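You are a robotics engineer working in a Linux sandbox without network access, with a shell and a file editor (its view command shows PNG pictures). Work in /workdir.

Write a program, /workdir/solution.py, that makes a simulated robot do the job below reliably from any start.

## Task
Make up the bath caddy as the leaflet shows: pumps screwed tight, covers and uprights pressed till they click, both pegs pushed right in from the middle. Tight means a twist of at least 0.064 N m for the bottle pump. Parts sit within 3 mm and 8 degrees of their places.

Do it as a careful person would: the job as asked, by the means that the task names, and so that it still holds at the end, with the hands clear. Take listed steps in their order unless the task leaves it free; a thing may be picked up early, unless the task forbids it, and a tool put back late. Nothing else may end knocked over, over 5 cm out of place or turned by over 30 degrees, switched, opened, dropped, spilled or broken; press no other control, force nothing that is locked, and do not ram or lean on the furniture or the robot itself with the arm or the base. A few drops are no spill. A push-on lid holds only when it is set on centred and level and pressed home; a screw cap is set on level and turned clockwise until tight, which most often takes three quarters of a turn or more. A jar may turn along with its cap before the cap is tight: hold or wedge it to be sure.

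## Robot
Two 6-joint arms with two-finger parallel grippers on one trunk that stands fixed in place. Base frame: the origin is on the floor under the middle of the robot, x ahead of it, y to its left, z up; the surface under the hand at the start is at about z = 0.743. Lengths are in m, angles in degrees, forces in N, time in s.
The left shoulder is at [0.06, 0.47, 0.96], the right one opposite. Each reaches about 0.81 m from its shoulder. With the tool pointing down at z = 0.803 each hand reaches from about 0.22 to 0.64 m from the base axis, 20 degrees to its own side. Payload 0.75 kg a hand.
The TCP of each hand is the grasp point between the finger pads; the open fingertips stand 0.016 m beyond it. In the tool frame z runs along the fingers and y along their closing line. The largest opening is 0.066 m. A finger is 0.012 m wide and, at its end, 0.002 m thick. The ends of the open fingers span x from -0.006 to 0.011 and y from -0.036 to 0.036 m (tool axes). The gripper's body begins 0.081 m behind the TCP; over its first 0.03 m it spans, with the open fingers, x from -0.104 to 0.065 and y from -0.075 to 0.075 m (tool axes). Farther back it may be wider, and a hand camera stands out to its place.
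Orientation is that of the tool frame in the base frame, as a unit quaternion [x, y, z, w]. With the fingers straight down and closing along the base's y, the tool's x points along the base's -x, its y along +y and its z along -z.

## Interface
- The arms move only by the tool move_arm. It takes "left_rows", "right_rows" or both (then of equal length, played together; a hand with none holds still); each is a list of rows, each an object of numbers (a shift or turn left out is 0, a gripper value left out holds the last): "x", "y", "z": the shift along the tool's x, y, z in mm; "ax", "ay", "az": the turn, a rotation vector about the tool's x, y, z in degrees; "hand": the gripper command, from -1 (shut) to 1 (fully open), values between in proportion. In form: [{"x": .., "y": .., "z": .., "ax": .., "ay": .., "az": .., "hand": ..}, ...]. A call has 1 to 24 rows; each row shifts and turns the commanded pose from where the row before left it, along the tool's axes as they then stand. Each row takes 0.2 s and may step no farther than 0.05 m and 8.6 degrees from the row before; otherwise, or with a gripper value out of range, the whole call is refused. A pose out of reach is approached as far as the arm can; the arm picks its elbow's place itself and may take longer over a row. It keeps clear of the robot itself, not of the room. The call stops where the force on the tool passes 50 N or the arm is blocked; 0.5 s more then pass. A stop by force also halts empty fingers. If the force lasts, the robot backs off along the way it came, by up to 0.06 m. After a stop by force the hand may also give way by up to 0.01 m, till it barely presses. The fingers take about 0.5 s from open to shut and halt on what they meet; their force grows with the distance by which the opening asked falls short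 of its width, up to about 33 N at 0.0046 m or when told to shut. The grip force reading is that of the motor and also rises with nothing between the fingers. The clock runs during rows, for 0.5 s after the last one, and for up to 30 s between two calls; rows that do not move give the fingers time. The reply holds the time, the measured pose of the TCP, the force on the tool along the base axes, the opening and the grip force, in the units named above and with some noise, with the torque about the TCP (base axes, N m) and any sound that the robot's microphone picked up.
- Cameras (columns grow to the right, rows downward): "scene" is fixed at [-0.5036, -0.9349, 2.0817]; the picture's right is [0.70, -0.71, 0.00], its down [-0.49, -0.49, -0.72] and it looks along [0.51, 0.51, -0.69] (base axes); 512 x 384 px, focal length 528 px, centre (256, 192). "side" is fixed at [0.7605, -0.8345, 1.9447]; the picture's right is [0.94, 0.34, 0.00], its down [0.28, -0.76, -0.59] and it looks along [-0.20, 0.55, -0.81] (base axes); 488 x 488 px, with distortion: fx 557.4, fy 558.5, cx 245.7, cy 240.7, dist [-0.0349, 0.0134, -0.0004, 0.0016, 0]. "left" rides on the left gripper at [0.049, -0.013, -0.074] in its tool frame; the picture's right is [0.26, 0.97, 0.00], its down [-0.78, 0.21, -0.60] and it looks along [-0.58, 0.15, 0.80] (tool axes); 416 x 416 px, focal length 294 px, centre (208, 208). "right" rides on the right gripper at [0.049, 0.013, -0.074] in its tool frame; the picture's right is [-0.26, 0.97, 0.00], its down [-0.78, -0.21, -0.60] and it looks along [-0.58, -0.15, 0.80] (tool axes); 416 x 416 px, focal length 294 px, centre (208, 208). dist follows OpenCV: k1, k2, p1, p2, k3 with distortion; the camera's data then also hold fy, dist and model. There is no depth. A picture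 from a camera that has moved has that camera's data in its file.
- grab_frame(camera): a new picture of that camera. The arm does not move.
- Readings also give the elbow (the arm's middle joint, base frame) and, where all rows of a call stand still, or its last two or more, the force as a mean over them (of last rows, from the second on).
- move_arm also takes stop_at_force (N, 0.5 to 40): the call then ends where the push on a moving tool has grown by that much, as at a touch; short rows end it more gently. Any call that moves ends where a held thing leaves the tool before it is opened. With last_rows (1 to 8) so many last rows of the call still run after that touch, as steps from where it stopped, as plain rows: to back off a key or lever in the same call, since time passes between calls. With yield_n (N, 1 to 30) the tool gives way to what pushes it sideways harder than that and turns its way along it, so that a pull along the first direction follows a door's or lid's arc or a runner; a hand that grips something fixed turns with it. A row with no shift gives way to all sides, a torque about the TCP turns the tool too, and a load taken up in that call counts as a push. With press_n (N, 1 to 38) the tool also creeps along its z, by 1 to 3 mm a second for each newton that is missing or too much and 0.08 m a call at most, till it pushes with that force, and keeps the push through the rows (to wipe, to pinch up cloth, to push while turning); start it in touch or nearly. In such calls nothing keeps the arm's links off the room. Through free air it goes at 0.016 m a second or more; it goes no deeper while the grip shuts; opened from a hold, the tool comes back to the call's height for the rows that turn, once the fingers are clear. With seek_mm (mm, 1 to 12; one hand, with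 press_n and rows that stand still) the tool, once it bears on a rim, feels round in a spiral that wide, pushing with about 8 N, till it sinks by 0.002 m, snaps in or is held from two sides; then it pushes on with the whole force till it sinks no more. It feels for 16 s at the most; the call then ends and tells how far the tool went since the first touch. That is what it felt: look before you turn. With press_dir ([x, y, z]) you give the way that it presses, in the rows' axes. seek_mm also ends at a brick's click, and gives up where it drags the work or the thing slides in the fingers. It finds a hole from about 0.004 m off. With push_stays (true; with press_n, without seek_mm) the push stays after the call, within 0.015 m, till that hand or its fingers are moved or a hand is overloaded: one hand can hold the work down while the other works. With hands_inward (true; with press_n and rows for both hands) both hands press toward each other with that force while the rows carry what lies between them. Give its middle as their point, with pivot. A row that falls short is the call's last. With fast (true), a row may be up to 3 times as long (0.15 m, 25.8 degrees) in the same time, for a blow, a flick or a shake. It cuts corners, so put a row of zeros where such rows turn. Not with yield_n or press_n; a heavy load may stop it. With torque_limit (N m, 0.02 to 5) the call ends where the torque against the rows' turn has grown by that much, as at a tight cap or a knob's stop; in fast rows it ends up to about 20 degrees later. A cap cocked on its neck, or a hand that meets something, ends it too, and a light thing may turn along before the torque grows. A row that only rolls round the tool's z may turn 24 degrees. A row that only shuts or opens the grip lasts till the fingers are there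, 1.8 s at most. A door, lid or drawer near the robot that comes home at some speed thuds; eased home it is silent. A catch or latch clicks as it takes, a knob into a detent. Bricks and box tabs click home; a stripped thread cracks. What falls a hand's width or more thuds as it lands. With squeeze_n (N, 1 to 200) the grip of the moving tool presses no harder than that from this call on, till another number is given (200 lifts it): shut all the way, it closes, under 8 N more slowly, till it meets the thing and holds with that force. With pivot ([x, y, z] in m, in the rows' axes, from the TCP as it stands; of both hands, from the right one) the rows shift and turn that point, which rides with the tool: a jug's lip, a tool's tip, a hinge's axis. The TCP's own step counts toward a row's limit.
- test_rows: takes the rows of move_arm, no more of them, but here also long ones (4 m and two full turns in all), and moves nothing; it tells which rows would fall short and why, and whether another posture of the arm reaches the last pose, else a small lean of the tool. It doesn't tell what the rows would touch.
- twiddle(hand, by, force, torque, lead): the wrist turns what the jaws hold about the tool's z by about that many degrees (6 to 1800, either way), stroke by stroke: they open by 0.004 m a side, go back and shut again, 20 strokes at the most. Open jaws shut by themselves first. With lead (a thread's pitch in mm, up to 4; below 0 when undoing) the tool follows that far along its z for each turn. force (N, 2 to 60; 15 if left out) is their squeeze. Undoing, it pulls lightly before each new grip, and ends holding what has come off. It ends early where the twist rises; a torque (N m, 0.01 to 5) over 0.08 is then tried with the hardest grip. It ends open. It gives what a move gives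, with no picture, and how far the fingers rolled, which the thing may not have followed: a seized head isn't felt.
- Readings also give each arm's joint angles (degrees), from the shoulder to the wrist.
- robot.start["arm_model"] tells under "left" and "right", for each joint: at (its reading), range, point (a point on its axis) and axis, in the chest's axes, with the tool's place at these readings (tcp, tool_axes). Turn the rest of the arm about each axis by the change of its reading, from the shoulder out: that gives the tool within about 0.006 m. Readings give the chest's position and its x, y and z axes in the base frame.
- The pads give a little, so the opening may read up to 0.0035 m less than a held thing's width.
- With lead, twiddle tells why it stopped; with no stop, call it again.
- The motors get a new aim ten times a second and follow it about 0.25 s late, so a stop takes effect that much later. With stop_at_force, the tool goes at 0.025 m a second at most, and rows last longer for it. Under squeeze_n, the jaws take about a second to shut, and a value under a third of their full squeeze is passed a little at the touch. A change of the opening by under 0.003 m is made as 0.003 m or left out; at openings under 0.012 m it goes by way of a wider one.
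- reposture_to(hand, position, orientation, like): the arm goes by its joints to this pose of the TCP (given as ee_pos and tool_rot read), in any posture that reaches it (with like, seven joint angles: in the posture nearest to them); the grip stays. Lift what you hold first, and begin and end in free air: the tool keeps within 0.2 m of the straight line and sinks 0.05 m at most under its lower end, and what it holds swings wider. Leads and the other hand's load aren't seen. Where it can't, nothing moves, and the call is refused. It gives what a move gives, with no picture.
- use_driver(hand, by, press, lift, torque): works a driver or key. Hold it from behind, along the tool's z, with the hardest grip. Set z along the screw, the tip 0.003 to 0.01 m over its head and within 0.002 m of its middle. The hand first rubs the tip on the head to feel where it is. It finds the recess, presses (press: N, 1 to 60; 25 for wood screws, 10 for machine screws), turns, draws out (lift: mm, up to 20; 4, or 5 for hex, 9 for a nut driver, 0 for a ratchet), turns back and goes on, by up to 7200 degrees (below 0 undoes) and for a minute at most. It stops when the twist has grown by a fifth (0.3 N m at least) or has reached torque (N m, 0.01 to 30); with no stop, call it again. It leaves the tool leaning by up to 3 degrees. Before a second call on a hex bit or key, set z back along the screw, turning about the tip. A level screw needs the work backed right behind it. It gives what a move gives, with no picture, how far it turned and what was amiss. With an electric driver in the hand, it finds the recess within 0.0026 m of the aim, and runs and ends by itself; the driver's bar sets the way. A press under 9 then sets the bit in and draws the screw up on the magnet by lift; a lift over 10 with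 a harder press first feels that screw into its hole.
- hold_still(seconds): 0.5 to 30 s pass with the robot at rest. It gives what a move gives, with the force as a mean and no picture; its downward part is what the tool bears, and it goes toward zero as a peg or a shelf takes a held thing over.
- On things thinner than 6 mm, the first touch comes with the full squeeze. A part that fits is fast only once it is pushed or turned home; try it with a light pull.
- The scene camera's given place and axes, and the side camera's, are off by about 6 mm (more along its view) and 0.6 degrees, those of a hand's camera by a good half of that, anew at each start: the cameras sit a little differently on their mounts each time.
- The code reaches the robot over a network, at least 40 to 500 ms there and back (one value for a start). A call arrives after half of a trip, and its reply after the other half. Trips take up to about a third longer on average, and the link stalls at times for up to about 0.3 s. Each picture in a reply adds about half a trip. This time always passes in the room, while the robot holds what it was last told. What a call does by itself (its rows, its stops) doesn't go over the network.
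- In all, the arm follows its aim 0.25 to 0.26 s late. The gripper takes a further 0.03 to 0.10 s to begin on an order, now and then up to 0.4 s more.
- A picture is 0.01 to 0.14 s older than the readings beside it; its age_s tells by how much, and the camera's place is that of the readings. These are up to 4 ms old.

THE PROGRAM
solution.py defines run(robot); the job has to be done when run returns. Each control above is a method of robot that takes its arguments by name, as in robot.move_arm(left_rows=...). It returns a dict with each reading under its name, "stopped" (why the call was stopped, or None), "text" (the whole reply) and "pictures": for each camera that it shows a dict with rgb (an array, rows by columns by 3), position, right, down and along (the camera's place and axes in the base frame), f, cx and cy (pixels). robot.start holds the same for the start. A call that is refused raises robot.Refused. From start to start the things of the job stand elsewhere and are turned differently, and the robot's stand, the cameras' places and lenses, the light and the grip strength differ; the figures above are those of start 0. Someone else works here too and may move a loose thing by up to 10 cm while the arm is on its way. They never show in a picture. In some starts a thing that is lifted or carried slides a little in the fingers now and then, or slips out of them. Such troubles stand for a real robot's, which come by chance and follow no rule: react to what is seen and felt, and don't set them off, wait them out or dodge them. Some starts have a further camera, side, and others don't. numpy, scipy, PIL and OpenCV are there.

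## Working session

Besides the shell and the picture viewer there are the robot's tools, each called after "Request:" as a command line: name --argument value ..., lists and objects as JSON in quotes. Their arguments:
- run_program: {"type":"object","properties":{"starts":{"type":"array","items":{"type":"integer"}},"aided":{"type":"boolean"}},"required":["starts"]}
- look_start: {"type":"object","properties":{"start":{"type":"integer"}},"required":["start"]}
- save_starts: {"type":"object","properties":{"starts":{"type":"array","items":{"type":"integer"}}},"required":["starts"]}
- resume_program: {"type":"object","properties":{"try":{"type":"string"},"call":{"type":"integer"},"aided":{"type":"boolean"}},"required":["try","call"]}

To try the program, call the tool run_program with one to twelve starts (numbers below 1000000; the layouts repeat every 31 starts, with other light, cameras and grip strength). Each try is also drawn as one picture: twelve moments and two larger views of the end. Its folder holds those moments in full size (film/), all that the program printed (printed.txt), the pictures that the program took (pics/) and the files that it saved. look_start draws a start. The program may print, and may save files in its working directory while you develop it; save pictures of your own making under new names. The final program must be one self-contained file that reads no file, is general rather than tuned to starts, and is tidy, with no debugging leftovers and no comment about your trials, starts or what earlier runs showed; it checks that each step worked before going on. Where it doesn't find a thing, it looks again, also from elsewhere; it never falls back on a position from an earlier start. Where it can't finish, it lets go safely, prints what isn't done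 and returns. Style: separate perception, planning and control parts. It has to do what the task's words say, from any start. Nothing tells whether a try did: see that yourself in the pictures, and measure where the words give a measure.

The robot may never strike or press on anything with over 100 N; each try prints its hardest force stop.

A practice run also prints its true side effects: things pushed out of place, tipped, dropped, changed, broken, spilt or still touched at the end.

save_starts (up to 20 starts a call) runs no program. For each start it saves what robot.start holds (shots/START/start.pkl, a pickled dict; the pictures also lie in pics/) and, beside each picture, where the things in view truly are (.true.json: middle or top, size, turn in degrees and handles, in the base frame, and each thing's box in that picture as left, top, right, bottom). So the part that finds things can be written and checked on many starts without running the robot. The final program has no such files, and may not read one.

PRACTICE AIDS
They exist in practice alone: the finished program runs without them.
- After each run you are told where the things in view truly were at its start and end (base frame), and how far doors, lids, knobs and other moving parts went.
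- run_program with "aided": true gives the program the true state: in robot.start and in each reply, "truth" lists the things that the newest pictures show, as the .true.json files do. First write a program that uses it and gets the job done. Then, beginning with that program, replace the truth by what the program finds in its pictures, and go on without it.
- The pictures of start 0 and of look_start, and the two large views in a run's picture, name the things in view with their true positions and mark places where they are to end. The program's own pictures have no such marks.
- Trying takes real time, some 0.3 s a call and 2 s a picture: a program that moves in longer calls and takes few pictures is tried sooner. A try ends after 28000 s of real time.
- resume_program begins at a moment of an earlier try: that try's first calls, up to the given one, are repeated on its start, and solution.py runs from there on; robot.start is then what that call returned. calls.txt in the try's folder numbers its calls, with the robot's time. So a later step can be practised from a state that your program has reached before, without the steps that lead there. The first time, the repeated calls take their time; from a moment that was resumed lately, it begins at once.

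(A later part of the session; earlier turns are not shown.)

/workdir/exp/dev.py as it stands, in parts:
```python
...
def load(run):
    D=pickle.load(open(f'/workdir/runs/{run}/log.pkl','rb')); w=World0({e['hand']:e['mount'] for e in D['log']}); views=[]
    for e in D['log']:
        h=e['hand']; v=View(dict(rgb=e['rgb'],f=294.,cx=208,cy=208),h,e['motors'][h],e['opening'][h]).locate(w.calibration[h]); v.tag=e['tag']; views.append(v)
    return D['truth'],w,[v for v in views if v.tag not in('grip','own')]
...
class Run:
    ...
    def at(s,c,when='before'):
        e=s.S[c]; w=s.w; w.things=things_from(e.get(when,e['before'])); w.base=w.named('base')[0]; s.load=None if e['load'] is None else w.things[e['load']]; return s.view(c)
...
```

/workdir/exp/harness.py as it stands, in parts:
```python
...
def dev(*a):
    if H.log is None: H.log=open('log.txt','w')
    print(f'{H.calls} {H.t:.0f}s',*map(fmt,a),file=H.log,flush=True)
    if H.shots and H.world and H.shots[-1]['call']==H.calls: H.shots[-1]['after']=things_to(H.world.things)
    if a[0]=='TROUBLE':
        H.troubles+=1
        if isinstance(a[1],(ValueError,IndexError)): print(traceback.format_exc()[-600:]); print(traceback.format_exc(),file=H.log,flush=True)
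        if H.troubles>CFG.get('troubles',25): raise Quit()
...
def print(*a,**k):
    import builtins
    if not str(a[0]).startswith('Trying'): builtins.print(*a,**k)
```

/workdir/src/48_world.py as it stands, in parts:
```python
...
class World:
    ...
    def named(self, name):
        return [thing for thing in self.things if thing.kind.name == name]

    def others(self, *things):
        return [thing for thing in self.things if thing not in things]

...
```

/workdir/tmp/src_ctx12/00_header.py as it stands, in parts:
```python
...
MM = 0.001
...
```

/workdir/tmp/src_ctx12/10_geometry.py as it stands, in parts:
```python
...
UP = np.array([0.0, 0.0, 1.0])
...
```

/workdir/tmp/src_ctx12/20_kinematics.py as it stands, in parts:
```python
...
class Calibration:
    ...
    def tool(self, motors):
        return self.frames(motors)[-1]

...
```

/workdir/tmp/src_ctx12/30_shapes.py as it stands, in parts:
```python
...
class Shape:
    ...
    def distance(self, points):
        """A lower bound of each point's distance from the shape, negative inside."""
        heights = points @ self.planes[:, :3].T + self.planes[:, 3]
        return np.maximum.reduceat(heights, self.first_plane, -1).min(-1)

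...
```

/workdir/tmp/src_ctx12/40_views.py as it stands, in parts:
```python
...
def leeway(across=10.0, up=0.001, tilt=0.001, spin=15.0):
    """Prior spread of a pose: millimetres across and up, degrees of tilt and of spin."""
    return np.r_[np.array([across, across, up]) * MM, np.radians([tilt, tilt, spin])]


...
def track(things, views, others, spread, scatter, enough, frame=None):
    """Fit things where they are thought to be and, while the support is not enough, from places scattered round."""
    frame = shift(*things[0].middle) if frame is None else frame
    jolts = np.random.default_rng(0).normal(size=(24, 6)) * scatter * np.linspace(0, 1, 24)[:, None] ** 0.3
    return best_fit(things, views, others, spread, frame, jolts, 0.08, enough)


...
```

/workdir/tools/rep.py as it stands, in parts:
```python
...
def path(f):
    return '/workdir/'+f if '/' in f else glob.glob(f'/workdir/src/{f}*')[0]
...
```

View /workdir/tmp/m.png

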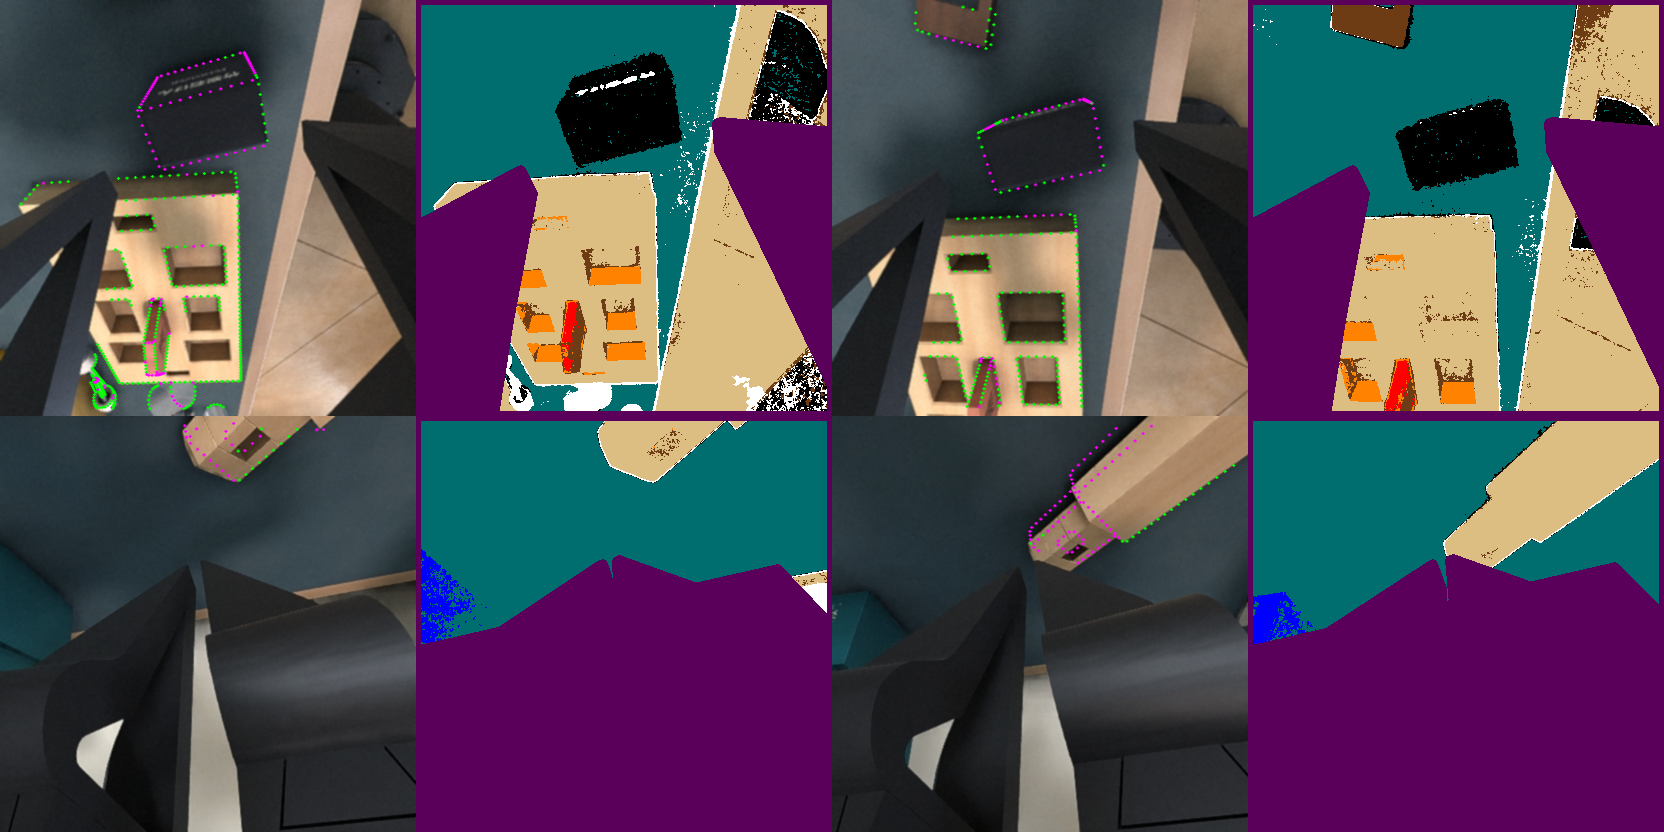

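```bash
cd /workdir && export OMP_NUM_THREADS=1 && cat > exp/s112.py <<'E'
exec(open('/workdir/exp/dev.py').read())
import re
for d in sorted(glob.glob('runs/04[2-9]_start*')):
    r=os.path.basename(d)
    try: R=Run(r)
    except Exception as e: continue
    out=[]
    for l in open(d+'/log.txt'):
        m=re.match(r'(\d+) \S+ sight (.*?) (\d\.\d\d)',l)
        if m and int(m.group(1)) in R.S and (float(m.group(3))<0.6):
            c=int(m.group(1)); v=R.at(c); w=R.w; tool=w.calibration[v.hand].tool(v.motors)
            t=min(w.named(m.group(2)),key=lambda t:t.distance(tool[None,:3,3]-0.05*UP)[0]); m0=t.middle
            s=track([t],[v],w.others(t),leeway(4,5,1,6),leeway(4,5,spin=3),0.75)
            out.append(f'\n   {c} {m.group(2)} {m.group(3)}->{s:.2f} {((t.middle-m0)/MM).round(1)} at {(m0/MM).round()} q {v.motors.round()}')
    print(r,''.join(out))
E
python exp/s112.py
```

```text
042_start39 
   983 upright 0.14->0.15 [ 3.2 -7.4 12.6] at [594. -74. 737.] q [41. 61. 41. -9. 67. 40.]
042_start40 
   163 black soap 0.52->0.77 [ 0.6  0.1 -0.5] at [ 603. -445.  780.] q [  3.  45.  60.  -1.  74. -57.]
042_start68 
   136 cover 0.01->0.01 [-0.6 -1.7  1. ] at [459.  88. 765.] q [-44.  52.  52.  -1.  75.  16.]
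042_start79 
042_start81 
043_start110 
   267 orange soap 0.59->0.81 [-0.5 -0.2 -6.1] at [661. 105. 767.] q [-28.  56.  52. -24.  32.  32.]
   432 pump 0.16->0.09 [-0.3 -0.5 -0.3] at [544. 488. 746.] q [  2.  27. 105.  -2.  32.   4.]
   848 cover 0.42->0.45 [-0.  -0.6 -1.6] at [468. 348. 752.] q [ -1.  30. 103. -35.  57. 117.]
043_start34 
043_start60 
043_start64 
   184 black soap 0.52->0.57 [-0.8  0.9 -1.5] at [305. -12. 771.] q [ 62.  41.  69.  -1.  70. -54.]
043_start80 
043_start99 
044_start111 
   1001 peg 0.01->0.01 [-0.5  0.3 -0.1] at [ 547. -150.  746.] q [ 24.  37.  89.  37.  32. 124.]
044_start130 
044_start141 
044_start46 
   610 pump 0.00->0.00 [-0.5  0.7 -0.5] at [663. 149. 748.] q [-27.  51.  64.  -8.  34. -80.]
044_start65 
044_start85 
045_start141 
   748 cover 0.00->0.00 [-0. -0. -0.] at [468. 348. 752.] q [ -1.  30. 103. -36.  56. 118.]
046_start161 
   937 cover 0.54->0.60 [ 0.4 -9.1 -4.8] at [391. 321. 766.] q [  0.  27. 114. -50.  64. 139.]
046_start35 
   641 pump 0.44->0.44 [ 7.1 -0.3  4.1] at [517. 370. 746.] q [ -4.  48.  68. -17.  81. -89.]
   780 cover 0.18->0.14 [-4.5  0.6  1.1] at [294. 217. 753.] q [-56.  33.  98.  13.  75.  22.]
   940 upright 0.55->0.57 [ 0.5  0.7 -0.4] at [647. -44. 824.] q [ 28.  50.  48.  51.  35. -63.]
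   977 upright 0.08->0.07 [-2.3  0.2 -3.5] at [ 643. -424.  742.] q [  7.  63.  36.   1.  81. -80.]
046_start38 
   260 black soap 0.53->0.55 [0. 1. 0.] at [290. -44. 768.] q [ 64.  34.  83.  -2.  60. -53.]
046_start45 
   863 upright 0.21->0.14 [ 0.3 -1.8 -2.2] at [588. 107. 745.] q [-25.  51.  63. -34.  48.  64.]
   909 upright 0.23->0.23 [ 2.5 -3.2  2.5] at [584. 108. 745.] q [-22.  47.  77. -63.  39.  92.]
046_start52 
046_start95 
   215 black soap 0.49->0.63 [-0.   0.2 -0.4] at [305. -12. 770.] q [ 62.  40.  70.  -1.  70. -54.]
047_start112 
   836 upright 0.54->0.50 [ 1.9 -1.9 -1.2] at [ 698. -353.  751.] q [ 1. 70. 25.  1. 56.  1.]
   838 upright 0.38->0.32 [-0.9 -1.5 -0.4] at [ 687. -339.  751.] q [ 3. 69. 25.  1. 60.  1.]
   840 upright 0.41->0.61 [ 15.9   3.7 -13.7] at [ 696. -355.  750.] q [ 2. 67. 28.  2. 66.  1.]
   842 upright 0.31->0.32 [-1.3 -1.3  3.2] at [ 682. -330.  750.] q [ 4. 67. 30.  1. 58.  1.]
   861 upright 0.41->0.61 [ 12.7   1.9 -13.3] at [ 697. -353.  751.] q [ 2. 67. 27.  1. 67.  1.]
   863 upright 0.30->0.30 [-1.1 -1.3  2.8] at [ 681. -330.  751.] q [ 4. 67. 29.  1. 60.  1.]
   880 upright 0.39->0.75 [ 16.4  -2.  -14.6] at [ 697. -353.  751.] q [ 4. 69. 23.  1. 75.  1.]
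047_start53 
047_start56 
047_start59 
   180 black soap 0.45->0.52 [-0.1 -2.4 -1.9] at [ 631. -346.  777.] q [ 9. 54. 46.  9. 80. 94.]
   207 black soap 0.33->0.40 [-2.8 -0.1  7.5] at [374. -59. 778.] q [54. 40. 69. -4. 72. 26.]
   226 black soap 0.43->0.43 [ 0.7 -0.1  2.4] at [371. -58. 766.] q [  55.   42.   66.   -4.   77. -153.]
   404 yellow bottle 0.39->0.40 [-0.3  1.4 -1.4] at [680. 369. 797.] q [-10.  58.  36.   4.  75. 146.]
   422 yellow bottle 0.53->0.50 [ 1.7 11.3  0.5] at [397. 301. 768.] q [ -48.   29.  109.   42.   70. -138.]
   439 yellow bottle 0.16->0.16 [-2.1 -0.6 -0.1] at [363. 235. 792.] q [-26.  28.  95. -26.  81. 141.]
047_start70 
   264 blue bottle 0.54->0.58 [ 2.4 -1.1  1.8] at [293. 366. 772.] q [-24.  -0. 138.  -1.  40.  -7.]
047_start91 
   210 black soap 0.32->0.41 [ -5.    6.2 -17.2] at [ 364. -194.  761.] q [ 43.  23. 104.  -2.  53. -65.]
   228 black soap 0.31->0.41 [ -4.9   6.  -16. ] at [ 364. -194.  761.] q [ 43.  23. 104.  -2.  54. -65.]
   248 black soap 0.33->0.64 [ 0.1  1.5 -3.2] at [ 363. -194.  761.] q [ 50.  27.  98. -17.  63. -50.]
   961 upright 0.54->0.63 [ 0.8  2.3 -1.2] at [ 739. -325.  818.] q [ -0.  58.  33.  55.  63. -72.]
```

```bash
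cd /workdir && cat src/20_kinematics.py; python - <<'E'
import pickle
s=pickle.load(open('/workdir/shots/0/start.pkl','rb'))
m=s['arm_model']['right']
print({k:(v if k!='joints' else [(j['at'],j['range']) for j in v]) for k,v in m.items()} if isinstance(m,dict) else m)
E
```

```text
# ======================================================================================================
# Arm model
# ======================================================================================================

UPPER_ARM = (0.05955, 0.3)
FOREARM = 0.3
WRIST_TO_TCP = 0.1997
JOINT_AXES = "zyyxyx"
LINKS = (shift(), shift(), shift(UPPER_ARM[0], 0, UPPER_ARM[1]) @ turn("y", -90), shift(FOREARM), shift(), shift(),
         shift(WRIST_TO_TCP) @ turn("y", 90))
JOINT_SIGNS = {"left": np.array([-1, 1, 1, -1, 1, -1]), "right": np.ones(6)}


def shoulder(hand):
    return np.array([0.06, 0.47 * SIDE[hand], 0.96])


def reach_to(points):
    """How far points lie, seen from above, from the nearer shoulder."""
    return np.hypot(points[..., 0] - shoulder("left")[0], np.abs(points[..., 1]) - shoulder("left")[1])


def nearer_hand(point):
    return "left" if point[1] > 0 else "right"


def link_frames(hand, q, errors=(np.eye(4),) * 6):
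    """The frames in which the six joints turn, then the tool's, for one posture or many."""
    q = np.asarray(q, float)
    T, frames = shift(*shoulder(hand)), []
    for i, axis in enumerate(JOINT_AXES):
        frames.append(T @ (LINKS[i] @ errors[i]))
        T = frames[-1] @ turn(axis, q[..., i])
    return frames + [T @ LINKS[6]]


def forward(hand, q):
    return link_frames(hand, q)[-1]


def joint_axes(hand, q):
    """A point on each joint's axis, the axes' directions, and the tool's pose."""
    frames = link_frames(hand, q)
    points = np.array([frame[:3, 3] for frame in frames[:6]])
    axes = np.array([frame[:3, "xyz".index(axis)] for frame, axis in zip(frames, JOINT_AXES)])
    return points, axes, frames[6]


def jacobian(hand, q):
    """The tool's shift (m) and turn (rad) in the base frame for a degree of each joint."""
    points, axes, tool = joint_axes(hand, q)
    return np.radians(np.vstack([np.cross(axes, tool[:3, 3] - points).T, axes.T]))


def pose_gap(A, B):
    """The shift and the turn, in the base frame, that take pose A to pose B."""
    return np.r_[B[:3, 3] - A[:3, 3], unscrew(B @ inverse(A))[3:]]


def joint_step(hand, q, A, B):
    """The small change of posture q that moves the tool from A to B."""
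    return np.linalg.lstsq(jacobian(hand, q), pose_gap(A, B), rcond=1e-3)[0]


def posture(hand, T):
    """Joint angles, elbow up, for tool pose(s); NaN where out of reach."""
    upper = np.hypot(*UPPER_ARM)
    crank = np.degrees(np.arctan2(*UPPER_ARM))
    wrist = T[..., :3, 3] - T[..., :3, 2] * WRIST_TO_TCP - shoulder(hand)
    span = np.linalg.norm(wrist, axis=-1)
    with np.errstate(invalid="ignore"):
        rise = np.arccos((upper ** 2 + span ** 2 - FOREARM ** 2) / (2 * upper * span))
        bend = np.arccos((upper ** 2 + FOREARM ** 2 - span ** 2) / (2 * upper * FOREARM))
    q0 = heading(wrist)
    q1 = np.degrees(np.arctan2(np.hypot(wrist[..., 0], wrist[..., 1]), wrist[..., 2]) - rise) - crank
    q2 = 180 - np.degrees(bend) + crank
    M = turn("y", 90 - q1 - q2) @ turn("z", -q0) @ T @ turn("y", -90)
    q3 = np.degrees(np.arctan2(M[..., 1, 0], -M[..., 2, 0]))
    q4 = np.degrees(np.arccos(np.clip(M[..., 0, 0], -1, 1)))
    q5 = np.degrees(np.arctan2(M[..., 0, 1], M[..., 0, 2]))
    return np.stack([q0, q1, q2, q3, q4, q5], -1)


def joint_margin(q):
    """Degrees by which postures stay clear of the joint stops, a straight elbow and a straight wrist."""
    low = np.array([-150, -70, 25, -168, 16, -168])
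    high = np.array([150, 67, 165, 168, 118, 168])
    return np.nan_to_num(np.minimum(q - low, high - q).min(-1), nan=-99.0)


def steps_between(hand, postures):
    """The shifts (mm) and turns (degrees), along the tool's own axes, from each posture to the next."""
    poses = forward(hand, postures)
    steps = inverse(poses[:-1]) @ poses[1:]
    return steps[:, :3, 3] / MM, Rotation.from_matrix(steps[:, :3, :3]).as_rotvec(degrees=True)


def measure_path(hand, postures, stride, twist):
    """A path's postures, close together, and how far along each is in steps of stride mm or twist degrees."""
    count = len(postures)
    postures = respace(postures, np.arange(count), np.linspace(0, count - 1, (count - 1) * (60 // count + 2) + 1))
    shifts, turns = (np.linalg.norm(steps, axis=1) for steps in steps_between(hand, postures))
    swings = np.maximum(turns, 0.7 * np.abs(np.diff(postures, axis=0)).max(1))
    return postures, np.r_[0, np.cumsum(np.maximum(shifts / stride, swings / twist) + 1e-9)]


def droop(hand, q):
    """Degrees by which the arm's own weight pulls its soft joints from their command."""
    points, axes, tool = joint_axes(hand, q)
    fore = points[3] - points[2]
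    links = ((0.8, (points[1] + points[2]) / 2), (0.32, points[2] + 0.35 * fore), (0.41, points[2] + 0.85 * fore),
             (0.12, points[3] + 0.05 * tool[:3, 2]), (0.45, points[3] + 0.11 * tool[:3, 2] - 0.02 * tool[:3, 0]))
    torque = np.zeros(6)
    for count, (mass, centre) in enumerate(links, 2):
        torque[:count] += np.sum(axes * np.cross(centre - points, -9.81 * mass * UP), 1)[:count]
    return torque * [0, 0.17, 0.15, 1.0, 0.6, 0]


def pose_from(position, axes):
    T = shift(*position)
    T[:3, :3] = axes.as_matrix()
    return T


def read_tool(hand, reply):
    return pose_from(reply[f"{hand}_ee_pos"], Rotation.from_quat(reply[f"{hand}_tool_rot"]))


def read_camera(picture):
    axes = np.array([picture["right"], picture["down"], picture["along"]]).T
    return pose_from(picture["position"], Rotation.from_matrix(axes))


def read_joints(hand, reply):
    """The motors' angles, made finer than their rounded readings with the help of the tool's pose."""
    q = np.array(reply[f"{hand}_joint angles"], float)[[0, 1, 3, 4, 5, 6]] * JOINT_SIGNS[hand]
    miss = pose_gap(forward(hand, q), read_tool(hand, reply))
    weight = np.repeat([1 / 0.00007, 1 / 0.0008], 3)
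    system = np.vstack([jacobian(hand, q) * weight[:, None], np.eye(6) / 0.04])
    return q + np.linalg.lstsq(system, np.r_[miss * weight, np.zeros(6)], rcond=None)[0]


class Calibration:
    """How an arm and its camera truly lie, given the motors' readings.

    The errors are a small screw before each joint and one at the camera, then each joint's flex under weight.
    """

    def __init__(self, hand, given_mount):
        self.hand, self.given_mount = hand, given_mount
        spread = np.tile([0.5 * MM] * 3 + [0.07] * 3, (7, 1))
        spread[0] = [2 * MM] * 3 + [0.2] * 3
        spread[6] = [3 * MM, 3 * MM, 6 * MM, 0.3, 0.3, 0.3]
        for i, (axis, offset) in enumerate(zip(JOINT_AXES, (1.2, 0.7, 0.7, 3, 3, 3))):
            spread[i, 3 + "xyz".index(axis)] = offset
        spread[:, 3:] = np.radians(spread[:, 3:])
        self.spread = np.r_[spread.ravel(), np.full(6, 0.4)]
        self.errors = np.zeros(len(self.spread))
        self.correct(0.0)

    def correct(self, step):
        self.errors += step
        screws = [screw(x) for x in self.errors[:42].reshape(7, 6)]
        self.links, self.mount = screws[:6], self.given_mount @ screws[6]

    def frames(self, motors):
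        return link_frames(self.hand, motors + self.errors[42:] * droop(self.hand, motors), self.links)

    def tool(self, motors):
        return self.frames(motors)[-1]

    def motors_for(self, q):
        """The motor angles that truly put the tool where the ideal arm has it in posture q."""
        motors = q.copy()
        for _ in range(3):
            motors += joint_step(self.hand, q, self.tool(motors), forward(self.hand, q))
        return motors

    def sensitivity(self, motors, points, pulls):
        """Change of measured edge positions with each error; pulls are their gradients in space."""
        frames = self.frames(motors)
        frames[-1] = frames[-1] @ self.mount
        columns = [np.c_[pulls @ F[:3, :3], np.cross(points - F[:3, 3], pulls) @ F[:3, :3]] for F in frames]
        joints = np.stack([columns[i][:, 3 + "xyz".index(axis)] for i, axis in enumerate(JOINT_AXES)], 1)
        return -np.hstack(columns + [joints * np.radians(droop(self.hand, motors))])
{'at': [50.97, 12.14, 0.0, 84.55, 0.07, 84.52, 50.63], 'range': [[-175.0, 175.0], [-104.0, 70.0], [0.0, 0.0], [2.0, 178.0], [-175.0, 175.0], [-105.0, 126.0], [-175.0, 175.0]], 'point': [[0.06, -0.47, -0.048], [0.06, -0.47, 0.0], [0.06, -0.47, 0.0], [0.1364, -0.3758, 0.2808], [0.2614, -0.2215, 0.2575], [0.324, -0.1443, 0.2458], [0.3225, -0.1459, 0.1411]], 'axis': [[0.0, 0.0, 1.0], [-0.7769, 0.6297, 0.0], [0.0, 0.0, 0.0], [-0.7769, 0.6297, 0.0], [0.6254, 0.7716, -0.1164], [-0.7768, 0.6298, 0.0012], [-0.0142, -0.0156, -0.9998]], 'slides': [False, False, False, False, False, False, False], 'tcp': [0.3212, -0.1474, 0.0461], 'tool_axes': [[-0.9999, -0.0051, 0.0135], [-0.0053, 0.9999, -0.0156], [-0.0134, -0.0156, -0.9998]]}
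```

```bash
cd /workdir && cat src/42_calibrate.py; tools/lg 047_start112 878 990 'PUSH|MOVE|sight|pushed|TROUBLE|down|shut' | cut -c1-140
```

```text
# ======================================================================================================
# Perception: calibrating the arms on the kit itself
# ======================================================================================================

def flatten(view, image, corner, size, cell, height, method=cv2.INTER_LINEAR):
    """An image as it lies on a level plane: rows run along y and columns along x from the corner."""
    lens = np.array([[view.focal, 0, view.centre[0]], [0, view.focal, view.centre[1]], [0, 0, 1]])
    plane = np.array([[cell, 0, corner[0]], [0, cell, corner[1]], [0, 0, height], [0, 0, 1]])
    mapping = lens @ view.to_camera[:3] @ plane
    flat = cv2.warpPerspective(image, mapping, size, flags=method | cv2.WARP_INVERSE_MAP)
    flat[np.add.outer(np.arange(size[1]) * mapping[2, 1], np.arange(size[0]) * mapping[2, 0]) < -mapping[2, 2]] = 0
    return flat


@functools.cache
def base_patterns():
    """The base from above, light with dark pockets on a dark ground, in 4 mm cells at every turn."""
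    drawing = np.zeros((340, 340), np.float32)
    patches = [(0, 0, 286, 170, -1), (0, 0, 256, 140, 1), (0, 0, 50, 9, -1)]
    for s in (-1, 1):
        patches += [(108 * s, 0, 13, 27, -1), (0, 38 * s, 52, 30, -1), (62 * s, 38, 44, 44, -1),
                    (62 * s, -38, 44, 44, -1)]
    for *outline, shade in patches:
        cv2.fillPoly(drawing, [np.int32(rim(*outline, 0)[:, :2] + 170)], shade)
    patterns = {}
    for yaw in range(0, 180, 6):
        turned = cv2.warpAffine(drawing, cv2.getRotationMatrix2D((170, 170), -yaw, 1), drawing.shape)
        patterns[yaw] = cv2.resize(turned, (85, 85), interpolation=cv2.INTER_AREA) * 16 / np.abs(drawing).sum()
    return patterns


def sight_base(view, table):
    """The base as a single, uncalibrated view has it, with the support of its edges."""
    red = view.image[..., 0].astype(np.float32)
    dark, light = np.percentile(red[view.room > 10], [15, 95])
    shades = np.clip((red - 0.4 * dark - 0.6 * light) / 35, -1, 1).astype(np.float32) * (view.room > 10)
    best, pose = 0.25, None
    for height in table + np.array([0.005, 0.03, 0.055]):
        flat = flatten(view, shades, (0.1, -0.42), (190, 210), 4 * MM, height)
        for yaw, pattern in base_patterns().items():
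            _, score, _, (i, j) = cv2.minMaxLoc(cv2.matchTemplate(flat, pattern, cv2.TM_CCORR))
            if score > best:
                best = score
                pose = shift(0.1 + (i + 42) * 4 * MM, -0.42 + (j + 42) * 4 * MM, height - 28 * MM) @ turn("z", yaw)
    if pose is None:
        return 0.0, None
    base = Thing(KINDS["base"], pose, KINDS["base"].rests[0])
    return fit_things([base], [view], [], leeway(20, 20, 8, 15), (10, 8, 6, 4, 3, 2)), base


def adjust(world, found, tolerance):
    """One step of fitting both arms' errors, the table's height, the kit's size and the things' places."""
    things = list({id(edges.thing): edges.thing for edges in found}.values())
    calibrations = [world.calibration[hand] for hand in HANDS]
    width = len(calibrations[0].errors)
    rows, misses, weights = [], [], []
    for edges in found:
        keep = slice(None, None, max(1, edges.count // 60))
        points, pulls, miss = (values[keep] for values in edges.linearised())
        row = np.zeros((len(miss), 2 * width + 2 + 3 * len(things)))
        arm, place = HANDS.index(edges.view.hand), 2 * width + 2 + 3 * things.index(edges.thing)
        lever = points - edges.thing.pose[:3, 3]
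        row[:, arm * width:(arm + 1) * width] = calibrations[arm].sensitivity(edges.view.motors, points, pulls)
        row[:, 2 * width:2 * width + 2] = np.c_[pulls[:, 2], np.sum(lever * pulls, 1)]
        row[:, place:place + 3] = np.c_[pulls[:, :2], np.cross(lever, pulls)[:, 2]]
        rows.append(row)
        misses.append(miss)
        weights.append(edges.weight[keep])
    free = np.zeros(2 + 3 * len(things))
    step = robust_step(np.vstack(rows), np.concatenate(misses), np.concatenate(weights), tolerance,
                       np.concatenate([c.spread for c in calibrations] + [free + 0.1]),
                       np.concatenate([c.errors for c in calibrations] + [free]))
    left, right, (rise, growth), moves = np.split(step, [width, 2 * width, 2 * width + 2])
    calibrations[0].correct(left)
    calibrations[1].correct(right)
    for thing, (x, y, spin) in zip(things, moves.reshape(-1, 3)):
        thing.pose = shift(x, y) @ about(thing.pose[:3, 3], turn("z", np.degrees(spin))) @ thing.pose
    world.rescale(rise, 1 + growth)
    for view in {id(edges.view): edges.view for edges in found}.values():
        calibration = world.calibration[view.hand]
        view.place(calibration.tool(view.motors) @ calibration.mount)


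def calibrate_on_base(world, views):
    """Bring both arms' views of the base into agreement; False if too few of them show it."""
    sightings = [(view, base) for view in views for support, base in [sight_base(view, world.table)] if support > 0.6]
    if min(sum(view.hand == hand for view, _ in sightings) for hand in HANDS) < 5:
        return False
    first = sightings[0][1]
    world.base = Thing(first.kind, shift(*first.pose[:2, 3], world.table) @ turn("z", heading(first.pose[:, 0])),
                       first.rest)
    world.things = [world.base]
    found = []
    for view, base in sightings:
        if base.pose[:, 0] @ world.base.pose[:, 0] < 0:
            base.pose = base.pose @ turn("z", 180)
        found.append(Edges(view, base, [], 2))
        found[-1].thing = world.base
    for tolerance in (50, 10, 3, 1, 0.6):
        adjust(world, found, tolerance)
    return True


def refine_calibration(world, views):
    """Fit the arms' errors to everything known that lies flat on the table."""
    things = [thing for thing in world.things if thing.rest and thing.rest.firm]
    for reach in (3, 2):
        for view in views:
            view.locate(world.calibration[view.hand])
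        adjust(world, find_edges(views, things, world.things, reach), reach / 4)
    for view in views:
        view.locate(world.calibration[view.hand])
878 PUSH upright right cost 2.15 tilt 15.2 at [696.8 -352.9 750.9] -56.1 to [714.1 -335.1 750.9] -32.1
880 sight upright 0.39 [1.4 0.1]
881 pushed [-3.2 1.9 -6.5 0.1 0.8 0.2]
882 pushed [2.2 0.2 5.9 0.1 -0.7 -0]
901 MOVE upright right 26 via cost 3.61 13.9 at [709.8 -340.6 750.9] tilt 30.0 q [21 54 67 -32 41 -114]
904 sight upright 0.92 [0.3 0]
908 down [-0.4 0 0.7 0 0.2 -0] op 44.0 44.4
909 shut [0.6 -0.6 0.7 -0.1 -0.1 -0.1] op 34.4 35.4
920 MOVE upright right 171 final cost 1.64 4.94 at [638.7 -440.7 750.9] tilt 30.0 q [-13 58 58 33 67 76]
924 sight upright 0.89 [0.4 0.1]
927 down [0.4 0.5 1.6 -0 -0.3 0] op 50.4 50.4
928 shut [0.8 0.4 1.3 0 -0.2 0.3] op 34.4 35.4
973 MOVE upright right 133 final cost 1.56 3.55 at [454.2 -565.6 750.9] tilt 30.0 q [-30 41 93 28 65 -138]
977 sight upright 0.88 [0.9 0.3]
980 down [-0.5 -0.2 0.5 -0.1 0 -0.1] op 59.2 59.4
981 shut [0.5 0.5 0.8 0.2 -0.2 0.1] op 34.4 35.4
```

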